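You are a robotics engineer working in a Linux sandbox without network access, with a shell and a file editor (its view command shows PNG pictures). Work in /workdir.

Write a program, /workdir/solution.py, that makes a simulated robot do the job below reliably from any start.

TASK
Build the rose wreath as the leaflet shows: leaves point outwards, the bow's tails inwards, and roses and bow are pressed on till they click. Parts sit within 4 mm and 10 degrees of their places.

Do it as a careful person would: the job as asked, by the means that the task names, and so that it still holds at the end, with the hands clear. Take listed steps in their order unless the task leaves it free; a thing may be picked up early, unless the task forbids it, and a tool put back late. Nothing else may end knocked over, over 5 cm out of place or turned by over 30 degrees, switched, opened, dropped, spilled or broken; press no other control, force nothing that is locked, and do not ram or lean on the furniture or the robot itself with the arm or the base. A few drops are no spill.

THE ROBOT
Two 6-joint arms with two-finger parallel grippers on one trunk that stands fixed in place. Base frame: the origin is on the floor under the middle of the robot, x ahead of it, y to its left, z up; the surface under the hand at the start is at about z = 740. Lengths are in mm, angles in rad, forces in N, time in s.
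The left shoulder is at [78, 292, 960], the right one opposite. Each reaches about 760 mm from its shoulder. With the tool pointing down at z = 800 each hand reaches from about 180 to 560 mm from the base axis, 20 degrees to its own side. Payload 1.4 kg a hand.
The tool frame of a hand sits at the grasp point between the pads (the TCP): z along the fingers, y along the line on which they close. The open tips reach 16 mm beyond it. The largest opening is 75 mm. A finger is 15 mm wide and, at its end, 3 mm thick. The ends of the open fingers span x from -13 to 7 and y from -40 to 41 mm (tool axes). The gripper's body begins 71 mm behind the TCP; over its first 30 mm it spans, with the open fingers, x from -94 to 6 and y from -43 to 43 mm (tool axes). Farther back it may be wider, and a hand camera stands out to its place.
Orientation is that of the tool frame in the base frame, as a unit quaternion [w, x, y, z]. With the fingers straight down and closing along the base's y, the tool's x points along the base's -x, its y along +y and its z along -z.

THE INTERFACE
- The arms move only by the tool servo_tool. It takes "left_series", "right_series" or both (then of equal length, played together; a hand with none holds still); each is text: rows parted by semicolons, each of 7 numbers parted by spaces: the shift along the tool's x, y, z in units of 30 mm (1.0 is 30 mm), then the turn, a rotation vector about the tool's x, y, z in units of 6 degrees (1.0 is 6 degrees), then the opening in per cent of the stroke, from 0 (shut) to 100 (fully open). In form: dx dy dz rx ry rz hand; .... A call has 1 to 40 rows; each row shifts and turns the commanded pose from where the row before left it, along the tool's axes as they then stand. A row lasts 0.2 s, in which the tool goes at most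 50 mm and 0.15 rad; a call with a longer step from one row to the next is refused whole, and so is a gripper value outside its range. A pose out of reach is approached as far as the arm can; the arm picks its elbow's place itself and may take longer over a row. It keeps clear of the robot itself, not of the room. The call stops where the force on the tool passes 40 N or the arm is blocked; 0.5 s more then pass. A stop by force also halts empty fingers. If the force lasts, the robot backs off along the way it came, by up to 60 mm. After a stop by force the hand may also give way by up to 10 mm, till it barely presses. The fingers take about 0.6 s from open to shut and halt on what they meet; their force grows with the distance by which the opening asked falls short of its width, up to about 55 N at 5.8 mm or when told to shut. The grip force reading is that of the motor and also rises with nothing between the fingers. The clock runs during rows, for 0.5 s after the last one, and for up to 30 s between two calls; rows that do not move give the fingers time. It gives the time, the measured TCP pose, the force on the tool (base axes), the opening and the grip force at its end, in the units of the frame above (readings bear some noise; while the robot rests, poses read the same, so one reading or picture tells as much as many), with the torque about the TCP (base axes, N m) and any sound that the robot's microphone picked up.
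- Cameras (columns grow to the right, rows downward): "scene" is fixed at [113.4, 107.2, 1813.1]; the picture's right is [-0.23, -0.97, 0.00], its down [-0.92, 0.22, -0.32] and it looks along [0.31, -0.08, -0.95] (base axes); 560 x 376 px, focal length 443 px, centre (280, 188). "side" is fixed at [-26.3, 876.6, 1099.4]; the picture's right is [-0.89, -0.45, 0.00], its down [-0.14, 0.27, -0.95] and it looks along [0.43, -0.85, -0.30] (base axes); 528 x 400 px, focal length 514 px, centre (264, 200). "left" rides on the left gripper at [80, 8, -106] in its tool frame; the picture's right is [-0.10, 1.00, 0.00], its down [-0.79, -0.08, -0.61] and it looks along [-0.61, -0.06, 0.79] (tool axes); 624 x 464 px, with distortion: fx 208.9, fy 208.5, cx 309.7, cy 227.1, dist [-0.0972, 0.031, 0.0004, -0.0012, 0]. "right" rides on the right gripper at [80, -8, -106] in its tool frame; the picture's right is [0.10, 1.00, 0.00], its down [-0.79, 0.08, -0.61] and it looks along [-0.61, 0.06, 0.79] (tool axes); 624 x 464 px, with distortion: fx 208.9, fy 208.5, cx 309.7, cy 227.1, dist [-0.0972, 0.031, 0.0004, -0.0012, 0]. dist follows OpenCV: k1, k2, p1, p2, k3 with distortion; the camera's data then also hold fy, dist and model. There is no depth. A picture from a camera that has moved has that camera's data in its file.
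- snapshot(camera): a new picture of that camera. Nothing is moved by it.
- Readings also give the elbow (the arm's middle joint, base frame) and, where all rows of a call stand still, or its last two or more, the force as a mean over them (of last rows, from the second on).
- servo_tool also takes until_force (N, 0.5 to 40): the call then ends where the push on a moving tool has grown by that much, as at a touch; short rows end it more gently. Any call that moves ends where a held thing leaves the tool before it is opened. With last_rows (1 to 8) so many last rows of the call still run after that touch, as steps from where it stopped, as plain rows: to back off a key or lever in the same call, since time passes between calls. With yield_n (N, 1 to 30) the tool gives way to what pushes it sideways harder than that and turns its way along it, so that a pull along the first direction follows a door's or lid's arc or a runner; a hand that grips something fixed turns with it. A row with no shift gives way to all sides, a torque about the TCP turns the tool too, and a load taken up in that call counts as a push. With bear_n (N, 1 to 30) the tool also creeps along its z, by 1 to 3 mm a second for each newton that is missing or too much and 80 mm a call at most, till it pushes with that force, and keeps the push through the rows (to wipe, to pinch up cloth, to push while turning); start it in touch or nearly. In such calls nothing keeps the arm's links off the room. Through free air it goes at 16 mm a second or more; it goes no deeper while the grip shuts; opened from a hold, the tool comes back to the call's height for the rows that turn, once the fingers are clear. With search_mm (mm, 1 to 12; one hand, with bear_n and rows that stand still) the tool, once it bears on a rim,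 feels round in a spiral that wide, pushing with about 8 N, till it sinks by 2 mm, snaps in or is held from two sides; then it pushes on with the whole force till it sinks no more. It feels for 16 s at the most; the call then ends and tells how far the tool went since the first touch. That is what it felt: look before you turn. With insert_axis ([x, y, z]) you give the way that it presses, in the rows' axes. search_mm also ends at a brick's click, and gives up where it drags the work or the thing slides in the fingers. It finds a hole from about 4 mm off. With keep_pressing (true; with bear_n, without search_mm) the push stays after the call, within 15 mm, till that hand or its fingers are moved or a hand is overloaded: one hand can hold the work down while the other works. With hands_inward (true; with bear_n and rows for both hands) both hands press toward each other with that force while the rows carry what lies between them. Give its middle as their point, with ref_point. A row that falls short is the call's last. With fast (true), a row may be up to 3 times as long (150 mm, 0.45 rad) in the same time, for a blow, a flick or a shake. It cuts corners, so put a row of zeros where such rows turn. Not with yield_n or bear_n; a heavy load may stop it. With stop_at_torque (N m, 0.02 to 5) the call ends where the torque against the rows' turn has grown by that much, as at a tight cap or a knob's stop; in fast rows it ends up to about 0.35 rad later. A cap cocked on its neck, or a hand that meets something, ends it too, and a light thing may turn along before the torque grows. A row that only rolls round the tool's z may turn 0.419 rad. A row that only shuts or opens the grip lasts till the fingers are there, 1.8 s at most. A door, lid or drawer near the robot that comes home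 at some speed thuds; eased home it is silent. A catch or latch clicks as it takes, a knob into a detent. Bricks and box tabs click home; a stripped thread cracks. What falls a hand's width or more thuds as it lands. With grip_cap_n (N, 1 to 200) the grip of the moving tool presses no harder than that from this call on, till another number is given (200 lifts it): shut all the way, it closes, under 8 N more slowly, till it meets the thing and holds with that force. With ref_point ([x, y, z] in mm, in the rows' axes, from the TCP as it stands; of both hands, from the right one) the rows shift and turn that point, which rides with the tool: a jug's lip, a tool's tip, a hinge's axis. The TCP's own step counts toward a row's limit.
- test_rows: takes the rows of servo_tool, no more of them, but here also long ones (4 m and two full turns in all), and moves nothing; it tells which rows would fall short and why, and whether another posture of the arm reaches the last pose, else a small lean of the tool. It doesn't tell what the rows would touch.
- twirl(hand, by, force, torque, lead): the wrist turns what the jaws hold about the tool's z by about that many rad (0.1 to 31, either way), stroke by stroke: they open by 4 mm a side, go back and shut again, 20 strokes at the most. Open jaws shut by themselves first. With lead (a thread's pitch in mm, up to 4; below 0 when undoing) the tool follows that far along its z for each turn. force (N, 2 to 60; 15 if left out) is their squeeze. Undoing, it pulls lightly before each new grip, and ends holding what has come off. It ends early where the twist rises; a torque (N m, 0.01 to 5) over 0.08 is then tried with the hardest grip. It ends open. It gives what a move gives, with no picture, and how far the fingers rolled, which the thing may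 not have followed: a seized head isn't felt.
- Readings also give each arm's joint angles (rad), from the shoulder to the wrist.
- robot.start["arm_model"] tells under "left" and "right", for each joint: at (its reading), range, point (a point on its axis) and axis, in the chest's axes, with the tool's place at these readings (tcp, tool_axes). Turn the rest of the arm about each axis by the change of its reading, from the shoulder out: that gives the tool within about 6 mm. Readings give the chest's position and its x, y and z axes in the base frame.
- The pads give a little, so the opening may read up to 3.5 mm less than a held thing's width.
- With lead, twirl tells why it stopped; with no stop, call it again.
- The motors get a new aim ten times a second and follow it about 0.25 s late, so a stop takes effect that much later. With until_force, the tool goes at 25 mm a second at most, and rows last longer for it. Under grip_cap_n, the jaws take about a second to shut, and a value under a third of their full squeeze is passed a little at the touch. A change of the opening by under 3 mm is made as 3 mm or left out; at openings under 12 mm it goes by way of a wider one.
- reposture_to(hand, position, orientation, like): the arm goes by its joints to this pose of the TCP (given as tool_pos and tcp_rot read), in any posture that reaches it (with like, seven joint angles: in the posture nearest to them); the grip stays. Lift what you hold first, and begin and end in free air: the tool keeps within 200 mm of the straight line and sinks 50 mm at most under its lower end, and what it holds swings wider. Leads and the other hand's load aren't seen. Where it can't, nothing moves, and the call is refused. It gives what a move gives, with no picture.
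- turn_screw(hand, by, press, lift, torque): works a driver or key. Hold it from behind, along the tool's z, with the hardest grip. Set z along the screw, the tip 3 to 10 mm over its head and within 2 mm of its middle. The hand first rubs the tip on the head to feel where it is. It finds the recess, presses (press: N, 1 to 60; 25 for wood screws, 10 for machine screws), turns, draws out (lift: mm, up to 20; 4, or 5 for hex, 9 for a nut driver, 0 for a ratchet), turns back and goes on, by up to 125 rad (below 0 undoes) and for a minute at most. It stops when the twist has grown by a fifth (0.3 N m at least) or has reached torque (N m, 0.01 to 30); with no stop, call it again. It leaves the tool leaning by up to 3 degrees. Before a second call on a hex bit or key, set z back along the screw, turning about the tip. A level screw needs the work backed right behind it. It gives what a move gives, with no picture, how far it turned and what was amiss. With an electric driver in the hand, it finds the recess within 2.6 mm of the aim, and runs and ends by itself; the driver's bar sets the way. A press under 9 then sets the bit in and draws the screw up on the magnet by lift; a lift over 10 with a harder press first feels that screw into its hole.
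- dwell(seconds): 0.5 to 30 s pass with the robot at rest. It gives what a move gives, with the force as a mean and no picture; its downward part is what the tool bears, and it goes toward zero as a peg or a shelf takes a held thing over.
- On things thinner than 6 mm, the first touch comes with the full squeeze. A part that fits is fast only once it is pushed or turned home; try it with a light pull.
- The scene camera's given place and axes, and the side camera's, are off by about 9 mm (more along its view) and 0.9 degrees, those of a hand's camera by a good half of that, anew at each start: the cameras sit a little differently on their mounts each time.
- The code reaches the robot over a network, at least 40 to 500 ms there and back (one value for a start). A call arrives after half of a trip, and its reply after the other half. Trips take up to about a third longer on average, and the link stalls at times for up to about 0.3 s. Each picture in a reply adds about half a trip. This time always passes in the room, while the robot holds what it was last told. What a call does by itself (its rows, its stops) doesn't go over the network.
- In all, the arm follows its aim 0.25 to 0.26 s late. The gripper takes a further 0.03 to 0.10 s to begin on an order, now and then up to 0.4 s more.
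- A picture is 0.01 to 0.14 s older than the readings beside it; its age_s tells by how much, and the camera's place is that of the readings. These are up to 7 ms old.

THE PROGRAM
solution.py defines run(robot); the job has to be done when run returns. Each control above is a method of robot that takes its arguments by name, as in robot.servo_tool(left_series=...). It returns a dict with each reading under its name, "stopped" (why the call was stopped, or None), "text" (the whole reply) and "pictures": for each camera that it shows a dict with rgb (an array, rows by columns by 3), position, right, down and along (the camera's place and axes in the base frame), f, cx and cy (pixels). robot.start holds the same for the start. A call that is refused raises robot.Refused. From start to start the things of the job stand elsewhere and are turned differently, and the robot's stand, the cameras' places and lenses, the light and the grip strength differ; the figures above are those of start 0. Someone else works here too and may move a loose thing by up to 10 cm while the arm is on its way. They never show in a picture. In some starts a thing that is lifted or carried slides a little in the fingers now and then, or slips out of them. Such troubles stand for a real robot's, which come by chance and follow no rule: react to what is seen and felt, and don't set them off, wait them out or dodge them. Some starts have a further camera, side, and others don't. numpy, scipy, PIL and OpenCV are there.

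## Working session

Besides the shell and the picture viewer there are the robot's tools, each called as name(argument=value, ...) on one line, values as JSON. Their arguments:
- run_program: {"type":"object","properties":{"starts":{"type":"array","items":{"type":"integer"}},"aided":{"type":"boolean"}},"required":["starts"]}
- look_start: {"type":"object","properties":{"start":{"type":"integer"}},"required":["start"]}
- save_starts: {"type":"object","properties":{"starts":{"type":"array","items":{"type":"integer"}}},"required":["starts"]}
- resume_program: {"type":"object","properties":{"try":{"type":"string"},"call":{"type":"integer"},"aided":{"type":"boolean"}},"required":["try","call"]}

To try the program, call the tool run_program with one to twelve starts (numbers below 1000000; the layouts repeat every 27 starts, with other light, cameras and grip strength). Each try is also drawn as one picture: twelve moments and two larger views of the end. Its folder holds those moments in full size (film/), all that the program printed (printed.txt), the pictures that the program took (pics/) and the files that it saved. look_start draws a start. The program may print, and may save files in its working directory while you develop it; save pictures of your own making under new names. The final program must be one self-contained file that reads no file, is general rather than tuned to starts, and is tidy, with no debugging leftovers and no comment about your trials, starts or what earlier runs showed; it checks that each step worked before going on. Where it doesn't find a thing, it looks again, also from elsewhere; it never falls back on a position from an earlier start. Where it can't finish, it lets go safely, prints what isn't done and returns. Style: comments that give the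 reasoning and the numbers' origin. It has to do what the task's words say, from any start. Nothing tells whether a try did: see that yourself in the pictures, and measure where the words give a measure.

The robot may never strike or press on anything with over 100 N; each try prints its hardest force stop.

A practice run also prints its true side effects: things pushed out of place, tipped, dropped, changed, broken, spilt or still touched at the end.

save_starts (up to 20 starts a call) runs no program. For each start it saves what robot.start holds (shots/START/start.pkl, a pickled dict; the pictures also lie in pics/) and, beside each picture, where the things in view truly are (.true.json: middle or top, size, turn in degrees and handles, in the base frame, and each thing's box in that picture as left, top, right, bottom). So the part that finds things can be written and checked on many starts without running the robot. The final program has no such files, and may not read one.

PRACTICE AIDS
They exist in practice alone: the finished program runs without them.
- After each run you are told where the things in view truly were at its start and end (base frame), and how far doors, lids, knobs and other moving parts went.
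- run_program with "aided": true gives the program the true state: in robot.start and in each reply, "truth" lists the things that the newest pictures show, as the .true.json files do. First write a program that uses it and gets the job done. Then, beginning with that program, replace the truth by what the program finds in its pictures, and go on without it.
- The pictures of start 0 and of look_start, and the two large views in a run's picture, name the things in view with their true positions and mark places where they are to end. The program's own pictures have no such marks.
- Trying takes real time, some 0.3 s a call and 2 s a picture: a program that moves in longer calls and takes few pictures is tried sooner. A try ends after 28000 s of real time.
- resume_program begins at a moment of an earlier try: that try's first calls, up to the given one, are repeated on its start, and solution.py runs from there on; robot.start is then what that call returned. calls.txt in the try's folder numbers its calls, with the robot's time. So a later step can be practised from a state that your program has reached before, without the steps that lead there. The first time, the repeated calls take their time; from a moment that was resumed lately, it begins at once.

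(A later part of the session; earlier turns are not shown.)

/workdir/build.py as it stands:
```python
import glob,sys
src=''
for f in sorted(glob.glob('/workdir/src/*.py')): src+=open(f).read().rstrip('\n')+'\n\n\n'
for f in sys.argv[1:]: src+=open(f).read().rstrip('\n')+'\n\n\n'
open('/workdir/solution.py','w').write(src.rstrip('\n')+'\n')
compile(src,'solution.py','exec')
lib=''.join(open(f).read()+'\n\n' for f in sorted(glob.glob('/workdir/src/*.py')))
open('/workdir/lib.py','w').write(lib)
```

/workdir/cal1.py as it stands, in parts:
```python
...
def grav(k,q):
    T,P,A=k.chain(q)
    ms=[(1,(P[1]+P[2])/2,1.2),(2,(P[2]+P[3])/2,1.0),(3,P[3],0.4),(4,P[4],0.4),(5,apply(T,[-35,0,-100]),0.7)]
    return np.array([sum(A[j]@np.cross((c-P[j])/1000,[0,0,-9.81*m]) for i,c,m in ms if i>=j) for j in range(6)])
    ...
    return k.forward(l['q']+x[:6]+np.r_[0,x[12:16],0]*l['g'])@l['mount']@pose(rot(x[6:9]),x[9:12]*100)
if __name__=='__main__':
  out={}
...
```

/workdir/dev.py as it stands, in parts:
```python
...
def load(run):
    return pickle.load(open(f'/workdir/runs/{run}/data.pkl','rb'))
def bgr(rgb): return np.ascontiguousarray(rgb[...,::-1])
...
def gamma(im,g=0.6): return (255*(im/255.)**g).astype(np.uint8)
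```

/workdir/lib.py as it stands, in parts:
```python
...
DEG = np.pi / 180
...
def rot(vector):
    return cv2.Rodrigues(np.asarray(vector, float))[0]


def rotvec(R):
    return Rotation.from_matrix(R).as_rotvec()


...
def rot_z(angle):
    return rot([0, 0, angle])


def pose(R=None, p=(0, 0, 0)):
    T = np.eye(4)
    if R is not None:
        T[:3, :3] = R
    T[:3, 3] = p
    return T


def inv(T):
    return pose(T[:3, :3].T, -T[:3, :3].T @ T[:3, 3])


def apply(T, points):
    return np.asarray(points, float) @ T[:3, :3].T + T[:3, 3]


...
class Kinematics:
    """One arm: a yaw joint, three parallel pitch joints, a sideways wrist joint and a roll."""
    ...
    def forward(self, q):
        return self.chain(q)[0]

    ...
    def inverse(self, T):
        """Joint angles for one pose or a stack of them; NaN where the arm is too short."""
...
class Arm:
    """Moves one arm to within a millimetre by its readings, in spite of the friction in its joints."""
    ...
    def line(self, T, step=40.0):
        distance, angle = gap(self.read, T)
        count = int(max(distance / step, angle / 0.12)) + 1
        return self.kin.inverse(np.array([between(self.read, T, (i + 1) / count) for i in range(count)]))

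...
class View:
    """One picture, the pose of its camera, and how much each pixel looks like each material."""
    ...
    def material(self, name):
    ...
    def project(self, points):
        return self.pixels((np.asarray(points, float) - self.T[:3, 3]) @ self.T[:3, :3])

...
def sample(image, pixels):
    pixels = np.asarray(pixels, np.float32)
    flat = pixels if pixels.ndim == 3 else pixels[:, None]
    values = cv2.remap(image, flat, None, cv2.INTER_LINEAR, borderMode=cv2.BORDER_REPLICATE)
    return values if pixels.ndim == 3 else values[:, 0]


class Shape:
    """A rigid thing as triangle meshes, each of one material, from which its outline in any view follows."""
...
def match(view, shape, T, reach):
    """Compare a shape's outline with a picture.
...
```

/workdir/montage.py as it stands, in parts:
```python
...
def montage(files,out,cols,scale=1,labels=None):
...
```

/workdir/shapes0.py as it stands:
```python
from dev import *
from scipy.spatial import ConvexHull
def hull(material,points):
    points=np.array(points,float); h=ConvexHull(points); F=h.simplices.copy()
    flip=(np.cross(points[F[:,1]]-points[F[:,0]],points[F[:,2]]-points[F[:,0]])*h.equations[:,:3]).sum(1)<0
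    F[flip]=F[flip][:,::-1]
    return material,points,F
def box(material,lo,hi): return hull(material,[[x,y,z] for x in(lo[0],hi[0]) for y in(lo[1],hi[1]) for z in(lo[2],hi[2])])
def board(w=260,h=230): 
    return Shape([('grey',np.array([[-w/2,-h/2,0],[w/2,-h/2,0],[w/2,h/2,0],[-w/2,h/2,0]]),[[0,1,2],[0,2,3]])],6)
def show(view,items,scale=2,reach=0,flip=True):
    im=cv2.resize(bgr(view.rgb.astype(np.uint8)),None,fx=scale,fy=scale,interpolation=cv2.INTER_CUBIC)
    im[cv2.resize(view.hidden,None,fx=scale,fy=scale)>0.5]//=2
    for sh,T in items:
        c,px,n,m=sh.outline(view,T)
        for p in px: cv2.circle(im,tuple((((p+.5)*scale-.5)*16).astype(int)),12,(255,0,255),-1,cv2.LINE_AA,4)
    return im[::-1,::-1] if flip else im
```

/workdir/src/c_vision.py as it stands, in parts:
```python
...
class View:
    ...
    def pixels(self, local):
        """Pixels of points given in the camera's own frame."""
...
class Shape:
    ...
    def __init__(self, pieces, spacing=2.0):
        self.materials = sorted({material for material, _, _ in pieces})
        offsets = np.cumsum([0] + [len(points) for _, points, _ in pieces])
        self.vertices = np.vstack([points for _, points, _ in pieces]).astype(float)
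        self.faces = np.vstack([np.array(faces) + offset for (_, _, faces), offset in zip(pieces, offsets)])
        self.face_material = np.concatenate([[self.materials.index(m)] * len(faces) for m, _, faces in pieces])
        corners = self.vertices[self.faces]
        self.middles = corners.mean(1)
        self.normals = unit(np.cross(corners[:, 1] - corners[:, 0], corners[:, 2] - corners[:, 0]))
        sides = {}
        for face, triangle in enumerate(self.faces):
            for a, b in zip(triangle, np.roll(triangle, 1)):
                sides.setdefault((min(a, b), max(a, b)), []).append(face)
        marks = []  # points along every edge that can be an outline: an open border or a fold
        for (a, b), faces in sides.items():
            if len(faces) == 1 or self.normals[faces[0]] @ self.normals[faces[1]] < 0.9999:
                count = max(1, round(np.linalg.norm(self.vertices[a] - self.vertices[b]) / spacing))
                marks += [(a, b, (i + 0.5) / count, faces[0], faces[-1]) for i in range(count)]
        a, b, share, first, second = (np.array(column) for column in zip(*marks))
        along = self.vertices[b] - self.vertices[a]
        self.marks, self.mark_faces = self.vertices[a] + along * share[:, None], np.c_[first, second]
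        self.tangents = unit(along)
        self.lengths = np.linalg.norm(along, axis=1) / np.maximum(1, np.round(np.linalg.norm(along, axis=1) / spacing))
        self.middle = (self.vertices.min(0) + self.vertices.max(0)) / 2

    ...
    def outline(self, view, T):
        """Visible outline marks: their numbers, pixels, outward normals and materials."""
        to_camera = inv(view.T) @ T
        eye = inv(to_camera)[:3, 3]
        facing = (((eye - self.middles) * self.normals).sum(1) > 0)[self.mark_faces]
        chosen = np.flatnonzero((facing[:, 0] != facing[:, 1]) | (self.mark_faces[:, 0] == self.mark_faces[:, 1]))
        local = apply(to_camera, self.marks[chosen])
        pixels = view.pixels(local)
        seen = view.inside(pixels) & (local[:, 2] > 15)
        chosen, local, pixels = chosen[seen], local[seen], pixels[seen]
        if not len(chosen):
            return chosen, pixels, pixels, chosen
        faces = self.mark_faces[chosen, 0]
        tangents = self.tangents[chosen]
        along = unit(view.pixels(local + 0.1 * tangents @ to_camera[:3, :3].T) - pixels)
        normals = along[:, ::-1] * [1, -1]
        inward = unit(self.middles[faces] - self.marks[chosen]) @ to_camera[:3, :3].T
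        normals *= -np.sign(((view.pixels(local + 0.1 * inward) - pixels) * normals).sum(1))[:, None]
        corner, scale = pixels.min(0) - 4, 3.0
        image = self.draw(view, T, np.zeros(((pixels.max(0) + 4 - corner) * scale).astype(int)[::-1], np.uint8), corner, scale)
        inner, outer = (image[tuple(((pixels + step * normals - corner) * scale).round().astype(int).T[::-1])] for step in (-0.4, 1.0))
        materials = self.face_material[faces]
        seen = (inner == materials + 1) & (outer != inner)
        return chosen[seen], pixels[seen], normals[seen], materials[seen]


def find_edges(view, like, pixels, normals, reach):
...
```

View /workdir/tmp/a.png

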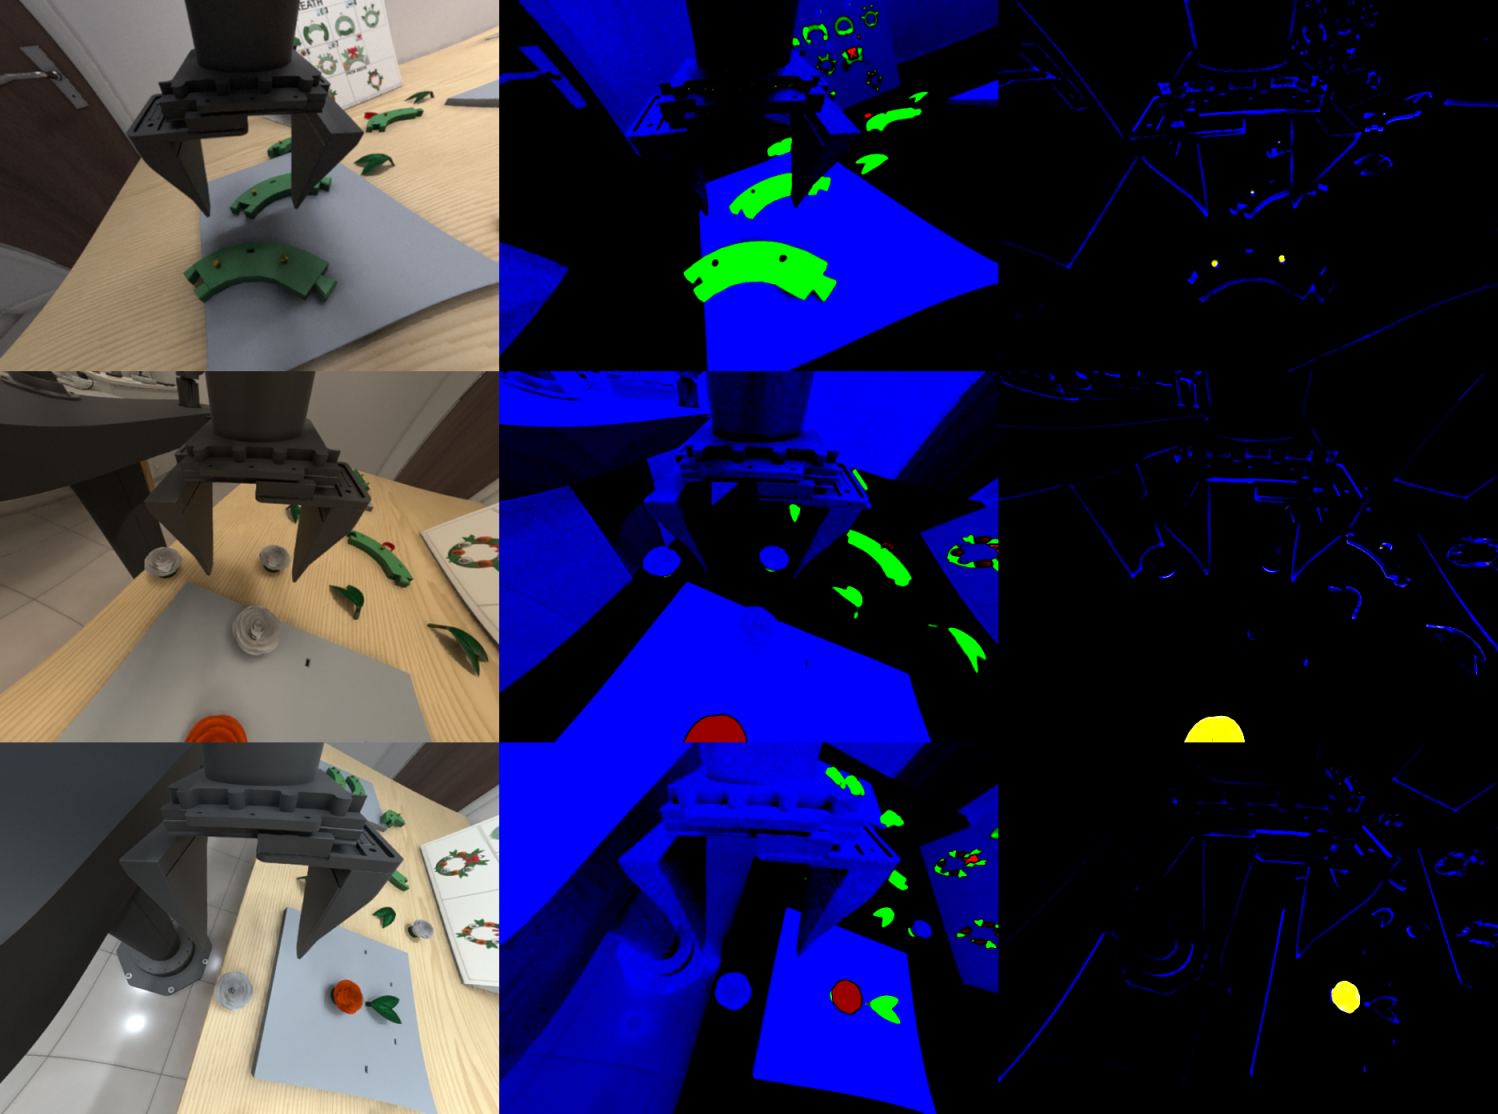

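```bash
cd /workdir; cat > cal2.py <<'E'
from shapes0 import *
from cal1 import grav
import sys
def twist(A,B):  # world twist about origin taking A to B
    D=B@inv(A); return np.r_[D[:3,3],rotvec(D[:3,:3])]
def tw(x): return pose(rot(x[3:]),x[:3])
def mkboard(w,h): return Shape([box('grey',[-w/2,-h/2,0],[w/2,h/2,14])],6)
def hide(v):
    cv2.fillPoly(v.hidden,[np.array([[245,195],[385,195],[480,290],[430,464],[200,464],[140,290]])],1)
def find_boards(v):
    xs,ys=np.meshgrid(np.arange(150,760,2.),np.arange(-520,700,2.),indexing='ij')
    u=v.project(np.dstack([xs,ys,np.full(xs.shape,752.)]))
    g=sample(v.material('grey'),u); wood=(1-g)*(1-sample(v.material('green'),u))
    out=[]
    for lo,hi in((150,700),(-520,0)):
        best=(-1e9,)
        for a in np.arange(-24,25,2)*DEG:
            X,Y=np.meshgrid(np.arange(-90,91)*2.,np.arange(-90,91)*2.,indexing='ij')
            d=np.maximum(abs(X*np.cos(a)+Y*np.sin(a))-130,abs(-X*np.sin(a)+Y*np.cos(a))-115)
            K=((d<0)&(d>-25))*1.-((d>0)&(d<25))*1.
            s=cv2.filter2D(g,-1,K.astype(np.float32),borderType=cv2.BORDER_CONSTANT); s[(ys<lo)|(ys>hi)]=-1e9
            i=np.unravel_index(s.argmax(),s.shape); best=max(best,(s[i],xs[i],ys[i],a))
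        out.append(np.array(best[1:]))
    return out
NP=22
def cam(k,l,x):
    q=l['q']+x[:6]+np.r_[0,x[12:16],0]*l['g']+x[16:22]*l['sg']
    return k.forward(q)@l['mount']@pose(rot(x[6:9]),x[9:12])
SIG=np.r_[[.05]*6,[.008]*3,[3.]*3,[.02]*4,[.004]*6]
def edges(v,shape,T,reach):
    P,G,r,c,ln,fr=match(v,shape,T,reach); return P,G,r,c*np.minimum(ln,6)/6
if __name__=='__main__':
  out={}
  for run in sys.argv[1:]:
    m,ch,L=load(run); vs=View(L[0]['pic']); B=find_boards(vs); dims=np.array([260.,230])
    K={s:Kinematics(m[s],np.array(ch)) for s in('left','right')}
    for l in L[1:]:
        k=K[l['cam']]; l['v']=View(l['pic']); hide(l['v']); l['g']=grav(k,l['q']); l['mount']=inv(l['read'])@l['v'].given
        l['sg']=np.clip((k.inverse(l['cmd'])-l['q'])/(Arm.BAND*0.5),-1,1)
    x=np.r_[np.zeros(2*NP),B[0],B[1],dims]; x0=x.copy(); sig=np.r_[SIG,SIG,20,20,.1,20,20,.1,3,3]
    for reach in(30,30,20,20,12,12,8,6,4,4,3,3):
        H=np.diag(1/sig**2); g=(x0-x)/sig**2; sh=mkboard(*x[-2:]); res=[]
        for l in L[1:]:
            o=NP*(l['cam']=='right'); k=K[l['cam']]; v=l['v']; v.T=cam(k,l,x[o:o+NP])
            D=np.array([twist(v.T,cam(k,l,x[o:o+NP]+1e-5*e))/1e-5 for e in np.eye(NP)]).T
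            for b in range(2):
                i=2*NP+3*b; T=pose(rot_z(x[i+2]),[x[i],x[i+1],740])
                P,G,r,w=edges(v,sh,T,reach)
                if not len(P): continue
                Jm=np.zeros((len(P),len(x))); Jm[:,o:o+NP]=-np.c_[G,np.cross(P,G)]@D
                Jm[:,i:i+2]=G[:,:2]; Jm[:,i+2]=np.cross(P-T[:3,3],G)[:,2]
                Jm[:,-2:]=(G@T[:3,:3])[:,:2]*apply(inv(T),P)[:,:2]/x[-2:]
                w=w/(1+(r/(reach/4))**2)/(reach/2)**2*0.3
                H+=Jm.T@(Jm*w[:,None]); g+=Jm.T@(w*r); res+=list(r[w>0])
        x+=np.linalg.solve(H,g)
    print(run,'med res',np.median(np.abs(res)).round(2),len(res),x[2*NP:]); sd=np.sqrt(np.diag(np.linalg.inv(H)))
    for o in(0,NP):
        y=x[o:o+NP]; print('  dq deg',y[:6]/DEG,'mount',y[6:9]/DEG,y[9:12],'flex',y[12:16]*1000,'lash',y[16:]*1000)
    y=sd; print('  sd deg',y[:6]/DEG,'mount',y[6:9]/DEG,y[9:12],'flex',y[12:16]*1000,'lash',y[16:22]*1000)
    for l in L[1:]: l['T']=cam(K[l['cam']],l,x[NP*(l['cam']=='right'):][:NP]); l['v'].T=l['T']
    Bs=[(sh,pose(rot_z(x[i+2]),[x[i],x[i+1],740])) for i in(2*NP,2*NP+3)]
    montage([show(l['v'],Bs,1) for l in L[1::8]],f'tmp/{run}.png',4,0.7)
    pickle.dump((x,[l.get('T') for l in L]),open(f'tmp/cal_{run}.pkl','wb'))
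E
export OMP_NUM_THREADS=1 OPENBLAS_NUM_THREADS=1; time (python3 cal2.py 007_start0 007_start4 & python3 cal2.py 007_start21; wait)
```

```text
007_start21 med res 0.73 4558 [ 479.17  464.14    0.13  473.63 -132.89   -0.04  255.45  226.48]
  dq deg [ 1.59 -1.51 -1.2  -2.47 -1.46  0.61] mount [-0.16 -0.08 -0.24] [2.63 1.23 1.18] flex [ 2.42  5.85 -6.79 18.51] lash [-3.92 -2.78 -1.54 -2.07 -1.28 -1.2 ]
  dq deg [-1.53  1.53 -0.24  2.8   4.24 -0.52] mount [-0.3  -0.23 -0.25] [0.72 2.45 5.19] flex [-0.35  0.92  1.08 -5.68] lash [-3.46 -1.49  1.24  1.33 -2.61 -4.2 ]
  sd deg [0.13 0.52 0.76 0.31 0.14 0.44] mount [0.15 0.28 0.36] [1.14 1.13 0.9 ] flex [0.47 2.47 4.52 8.8 ] lash [0.5  0.61 0.63 0.75 0.68 1.05]
007_start0 med res 0.56 4183 [ 408.59  404.5     0.    412.32 -157.13    0.01  255.91  227.32]
  dq deg [-0.22 -2.98  1.88  1.42  0.81  0.09] mount [-0.71  0.13  0.05] [ 0.69  1.5  -2.17] flex [ 2.73  3.65 10.16 18.77] lash [-3.99 -1.68 -0.39 -1.25 -2.32  0.34]
  dq deg [-0.07 -0.92  0.71  1.51 -1.78 -1.55] mount [ 0.24 -0.11 -0.29] [ 2.69 -2.58 -2.64] flex [ 0.88  4.82 -0.85 -5.42] lash [-2.36 -1.42  0.1  -0.89 -1.5  -1.16]
  sd deg [0.13 0.48 0.51 0.27 0.12 0.44] mount [0.13 0.28 0.35] [1.05 1.02 1.01] flex [ 0.39  1.45  4.08 10.67] lash [0.72 0.87 0.73 0.59 0.97 1.08]
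007_start4 med res 0.69 4926 [ 520.63  293.23    0.14  519.24 -315.3    -0.01  256.34  227.81]
  dq deg [ 0.15  0.08 -1.08  0.9   0.85  2.18] mount [ 0.03  0.1  -0.39] [ 5.98 -2.86 -2.5 ] flex [0.41 5.29 2.25 4.89] lash [-2.15 -2.25 -0.78  0.55 -1.35 -1.18]
  dq deg [-0.63 -2.33  1.44  0.13  0.87  4.62] mount [-0.13  0.11  0.26] [-0.07 -0.73 -8.56] flex [ 1.87  2.5   6.63 26.96] lash [-2.   -1.07 -0.05  0.17 -2.68 -0.37]
  sd deg [0.14 0.55 0.77 0.25 0.11 0.44] mount [0.12 0.27 0.35] [1.09 1.27 1.05] flex [ 0.53  3.07  5.88 10.19] lash [0.52 0.49 0.62 0.82 0.58 1.03]
real	0m33.865s
user	0m42.694s
sys	0m3.769s
```

View /workdir/tmp/007_start0.png

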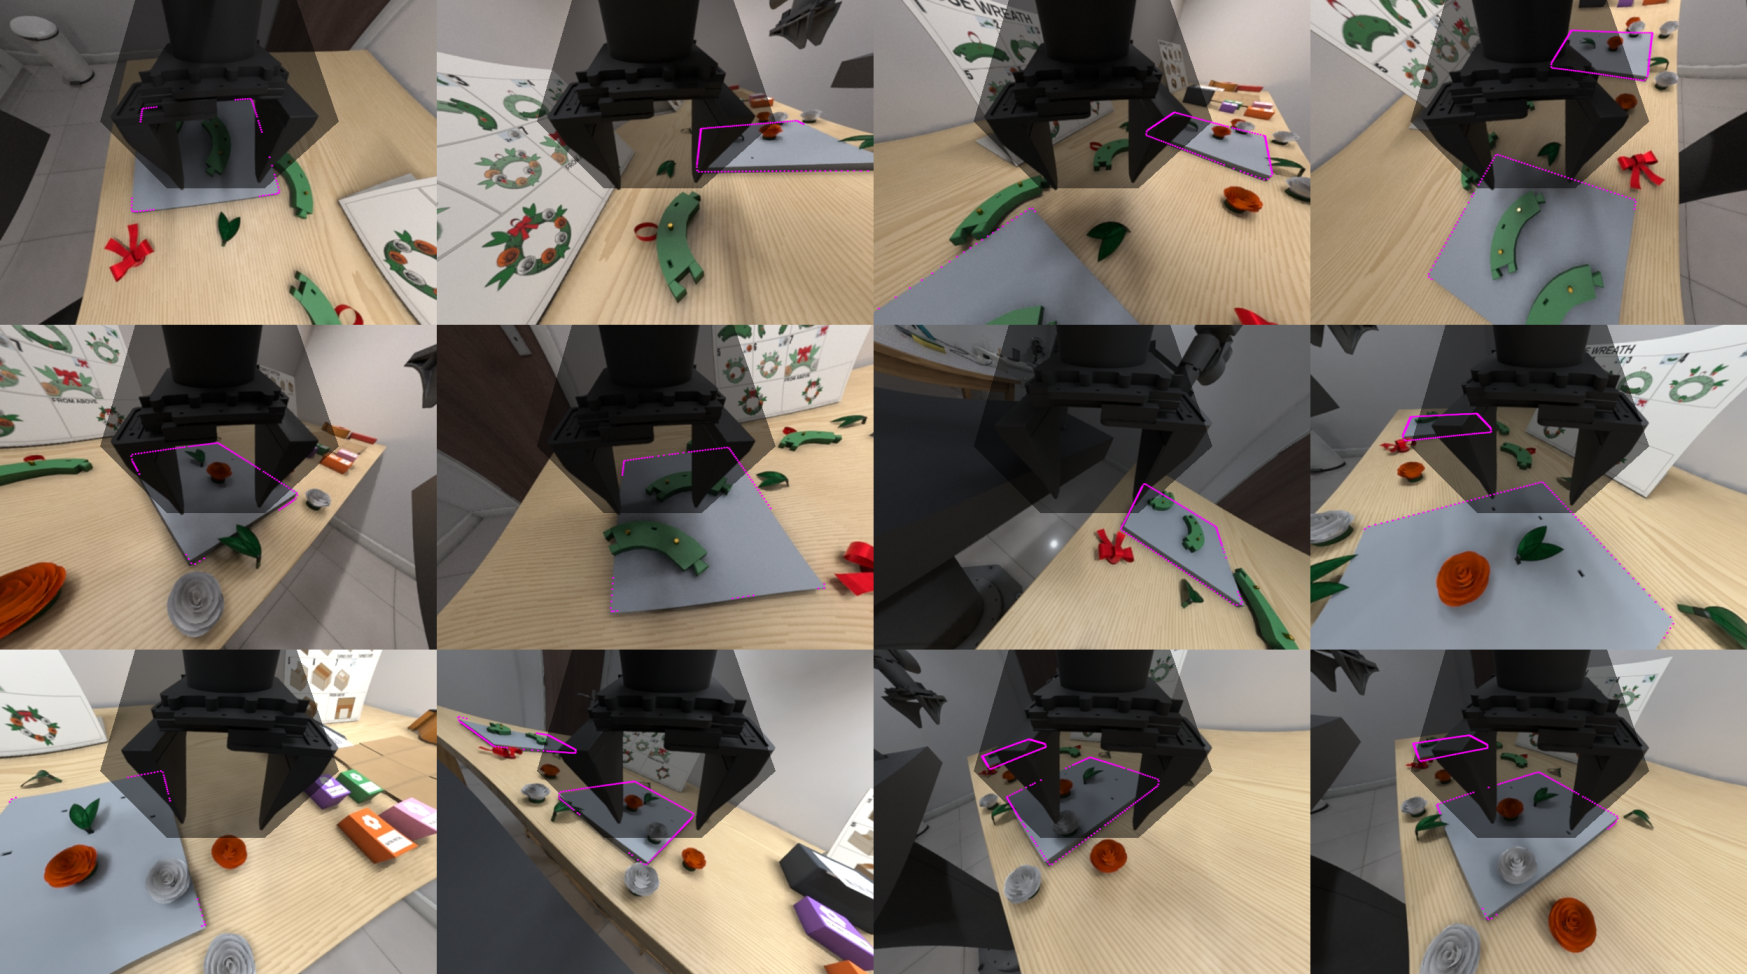

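```bash
cd /workdir; python3 - <<'E'
import re
s=open('src/c_vision.py').read()
s=s.replace("""        corner, scale = pixels.min(0) - 4, 3.0
""","""        materials = self.face_material[faces]
        if self.convex:
            return chosen, pixels, normals, materials
        corner, scale = pixels.min(0) - 4, 3.0
""").replace("""        materials = self.face_material[faces]
        seen = (inner""","""        seen = (inner""").replace("""        offsets = np.cumsum""","""        self.convex = len(pieces) == 1
        offsets = np.cumsum""")
open('src/c_vision.py','w').write(s)
E
python3 build.py; export OMP_NUM_THREADS=1 OPENBLAS_NUM_THREADS=1; (python3 cal2.py 007_start0 007_start4 & python3 cal2.py 007_start21; wait) | grep -v sd
python3 - <<'E'
from shapes0 import *
ims=[]
S=10
X,Y=np.meshgrid(np.arange(-75,75,1/S),np.arange(35,-35,-1/S))
for run,i,name in(('007_start4',21,'plain'),('007_start0',9,'loop')):
    m,ch,L=load(run); x,Ts=pickle.load(open(f'tmp/cal_{run}.pkl','rb'))
    v=View(L[i]['pic'],Ts[i])
    t=min([t for t in L[i]['truth'] if name in t['name']],key=lambda t:np.linalg.norm(t['centre']-v.T[:3,3])); print(t)
    T=pose(rot_z(t['yaw']*DEG),np.array(t['centre'])+[0,0,3])
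    im=sample(v.rgb,v.project(apply(T,np.dstack([X,Y-(16.5 if name=='loop' else 0),0*X]))))
    im=gamma(bgr(im.astype(np.uint8)),0.7)
    for a in range(-70,71,10): cv2.line(im,((a+75)*S,0),((a+75)*S,700),(255,0,0),1); cv2.putText(im,str(a),((a+75)*S+2,12),0,.45,(0,0,255))
    for a in range(-30,31,10): cv2.line(im,(0,(35-a)*S),(1500,(35-a)*S),(255,0,0),1); cv2.putText(im,str(a),(2,(35-a)*S-2),0,.45,(0,0,255))
    ims.append(im)
montage(ims,'tmp/a.png',1)
E
```

```text
007_start21 med res 0.84 7832 [ 480.2   460.55    0.12  470.19 -136.52   -0.05  256.29  225.83]
  dq deg [ 2.23 -0.84 -1.41 -3.23 -1.09  0.89] mount [-0.35 -0.29 -0.34] [1.64 0.71 0.21] flex [ 1.12  8.24 -5.82  2.21] lash [-2.49 -1.26  0.08 -0.15 -1.11 -3.1 ]
  dq deg [-1.91  0.15  0.5   3.44  3.99 -0.34] mount [-0.31 -0.36 -0.35] [1.02 1.29 8.35] flex [ 0.75 -0.03  5.08 10.3 ] lash [-3.03 -1.83  0.33  1.59 -1.75 -2.96]
007_start0 med res 0.62 7536 [ 409.44  403.66    0.    411.45 -157.32    0.01  256.99  228.13]
  dq deg [-0.15 -2.84  1.22  1.67  0.77 -0.03] mount [-0.39  0.12  0.08] [ 0.53  2.5  -2.54] flex [ 3.    3.84 19.17 31.76] lash [-3.68 -1.81 -0.53 -0.55 -1.51 -0.11]
  dq deg [-0.18 -1.02  1.02  1.68 -1.86 -1.42] mount [ 0.25 -0.11 -0.25] [ 2.18 -2.42 -2.59] flex [1.25 2.93 3.84 0.32] lash [-3.15 -2.78 -1.57 -0.35 -0.73 -1.1 ]
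007_start4 med res 0.5 9013 [ 520.96  293.99    0.14  520.3  -312.76   -0.01  258.39  229.77]
  dq deg [ 0.05 -0.99  0.02  0.96  0.81  2.22] mount [ 0.18  0.08 -0.41] [ 6.03 -3.44 -0.65] flex [ 1.18  2.91  5.48 13.66] lash [-2.95 -2.13 -0.25 -0.09 -1.17 -1.18]
  dq deg [-0.31 -1.84  1.68  0.44  0.83  5.01] mount [ 0.01 -0.07  0.11] [ 0.27  0.88 -9.9 ] flex [ 1.61 -0.14  4.19 21.76] lash [-2.67 -1.01 -0.17 -0.12 -2.28 -0.61]
{'name': 'plain wreath arc', 'centre': [477.0, 242.0, 765.0], 'size': [139.0, 55.0, 22.0], 'yaw': -80.0, 'tilt': 0, 'foot_top_z': [754.0, 775.0]}
{'name': 'looped wreath arc', 'centre': [584.0, 93.0, 751.0], 'size': [139.0, 88.0, 22.0], 'yaw': -84.0, 'tilt': 0, 'foot_top_z': [740.0, 762.0]}
```

View /workdir/tmp/a.png

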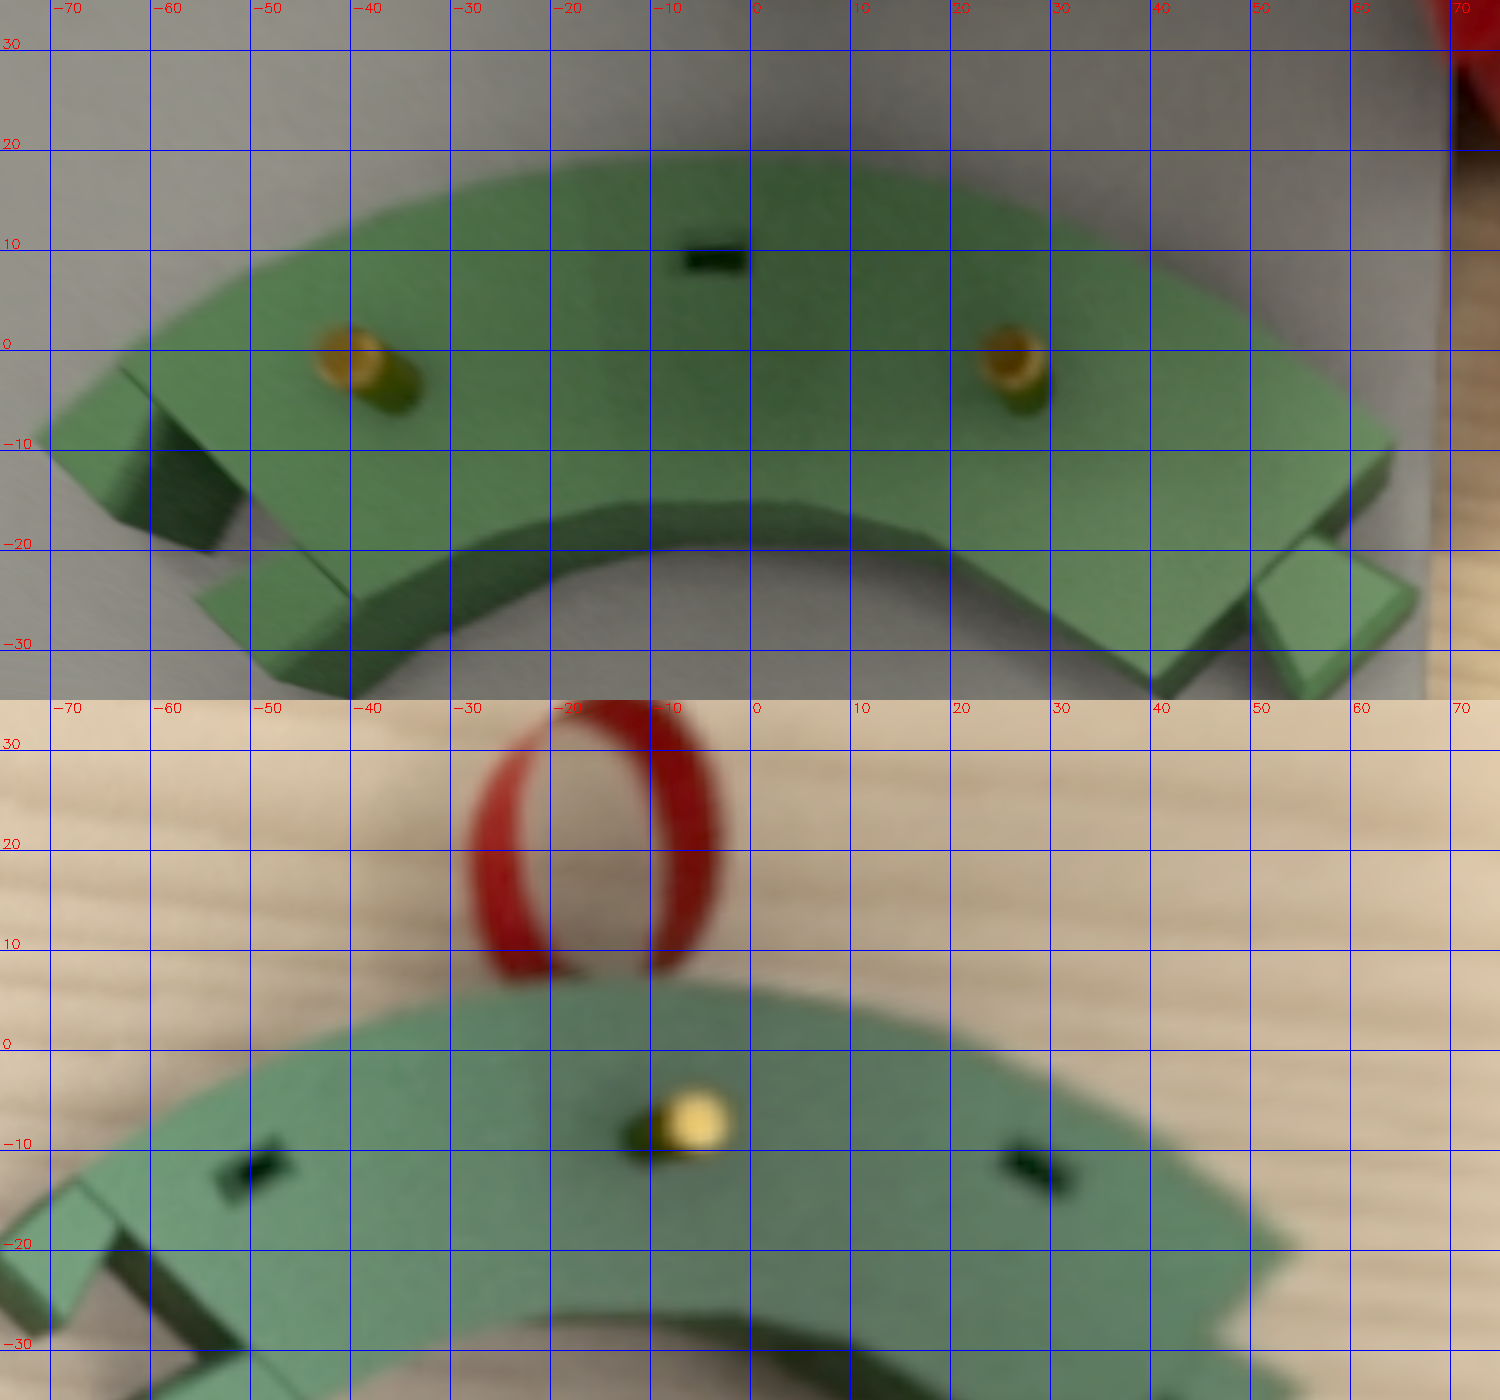

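```bash
cd /workdir; cat > ba.py <<'E'
from cal2 import *
PAR=dict(Ri=62.2,Ro=96.,H=14.,gap=0.2,rc=79.2,a0=4.8,a1=9.3,Ld=11.,cd=1.2,cb=1.2,b0=5.5,b1=10.,Ls=11.3,cs=1.0,pr=3.,ph=8.,pR=79.3,pa=23.,sR=86.,sw=3.3,sd=1.6,la=26.5,lpR=79.3,lsR=86.,
 i1=34.6,i2=21.,i3=8.,i4=-8.,i5=-20.5,k1=34.6,k2=21.,k3=8.,k4=-8.,k5=-20.5,cy=69.,bw=260.,bh=230.,bt=14.)
def ring(r,z,n=12,c=(0,0)): return [[c[0]+r*np.cos(a),c[1]+r*np.sin(a),z] for a in np.arange(n)*2*np.pi/n]
def prism(material,*layers):
    n=len(layers[0]); P=np.vstack(layers); F=[]
    for k in range(len(layers)-1):
        for i in range(n): j=(i+1)%n; F+=[[k*n+i,k*n+j,k*n+n+j],[k*n+i,k*n+n+j,k*n+n+i]]
    o=n*(len(layers)-1)
    for i in range(1,n-1): F+=[[0,i+1,i],[o,o+i,o+i+1]]
    F=np.array(F); vol=(np.cross(P[F[:,0]],P[F[:,1]])*P[F[:,2]]).sum()
    return material,P,F if vol>0 else F[:,::-1]
def arc_pieces(p,looped):
    # frame: ring centre, arc along +x, z=0 underside; dovetail at -45deg, socket at +45deg
    pol=lambda r,a:np.array([r*np.cos(a*DEG),r*np.sin(a*DEG)])
    D=lambda u,v,a:(rot_z(a*DEG)@[u,-v,0])[:2]
    up=lambda pts,z:np.c_[np.array(pts),np.full(len(pts),z)]
    H=p['H']; rc=p['rc']; g=p['gap']; out=[]
    A=[p[('k' if looped else 'i')+str(i)] for i in range(2,6)]
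    inner=[D(np.sqrt(p['Ri']**2-p['Ls']**2),p['Ls'],45)]+[pol(p['Ri'],a) for a in A]+[D(p['Ri'],-g,-45)]
    outer=[D(np.sqrt(p['Ro']**2-p['Ls']**2),p['Ls'],45)]+[pol(p['Ro'],a) for a in A]+[D(p['Ro'],-g,-45)]
    for i in range(len(inner)-1):
        a,b=[np.arctan2(o[1],o[0])/DEG for o in outer[i:i+2]]
        poly=[inner[i],outer[i]]+[pol(p['Ro'],a+(b-a)*s) for s in(.25,.5,.75)]+[outer[i+1],inner[i+1]]
        out.append(prism('green',up(poly,0),up(poly,H)))
    dove=lambda c:[D(rc-p['a0']+c,-g,-45),D(rc+p['a0']-c,-g,-45),D(rc+p['a1']-1.5*c,p['Ld']-c,-45),D(rc-p['a1']+1.5*c,p['Ld']-c,-45)]
    out.append(prism('green',up(dove(p['cb']),0),up(dove(0),1.5),up(dove(0),H-1.5),up(dove(p['cd']),H)))
    for s,R,e in((-1,p['Ri'],inner[0]),(1,p['Ro'],outer[0])):
        jaw=lambda c:[D(R,g,45),D(rc+s*(p['b0']+c),g,45),D(rc+s*(p['b1']+c),p['Ls'],45),e]
        out.append(prism('green',up(jaw(0),0),up(jaw(0),H-1.5),up(jaw(p['cs']),H)))
    for R,a in([(p['lpR'],0)] if looped else [(p['pR'],p['pa']),(p['pR'],-p['pa'])]):
        c=pol(R,a); out.append(prism('brass',ring(p['pr'],H+.01,12,c),ring(p['pr'],H+p['ph']-1,12,c),ring(p['pr']-1,H+p['ph'],12,c)))
    for R,a in([(p['lsR'],p['la']),(p['lsR'],-p['la'])] if looped else [(p['sR'],0)]):
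        out.append(('dark',up([D(R+u*p['sd'],v*p['sw'],a) for u,v in((-1,1),(1,1),(1,-1),(-1,-1))],H+.02),[[0,1,2],[0,2,3]]))
    return out
E
python3 - <<'E'
from ba import *
ims=[]
for run,i,name in(('007_start4',21,'plain'),('007_start0',9,'loop'),('007_start0',5,'plain')):
    m,ch,L=load(run); x,Ts=pickle.load(open(f'tmp/cal_{run}.pkl','rb'))
    v=View(L[i]['pic'],Ts[i])
    t=min([t for t in L[i]['truth'] if name in t['name']],key=lambda t:np.linalg.norm(t['centre']-v.T[:3,3]))
    u=v.project(t['centre']).astype(int); sl=np.s_[max(0,u[1]-80):u[1]+80,u[0]-120:u[0]+120]
    g=lambda a:cv2.cvtColor((a[sl].clip(0,1)*255).astype(np.uint8),cv2.COLOR_GRAY2BGR)
    ims+=[bgr(v.rgb[sl].astype(np.uint8)),g((v.red+1)/1.5),g((v.blue+1.2)/1.6),g((v.red-v.blue+1)/2)]
montage(ims,'tmp/a.png',4,1.8)
E
```

```text
(no output)
```

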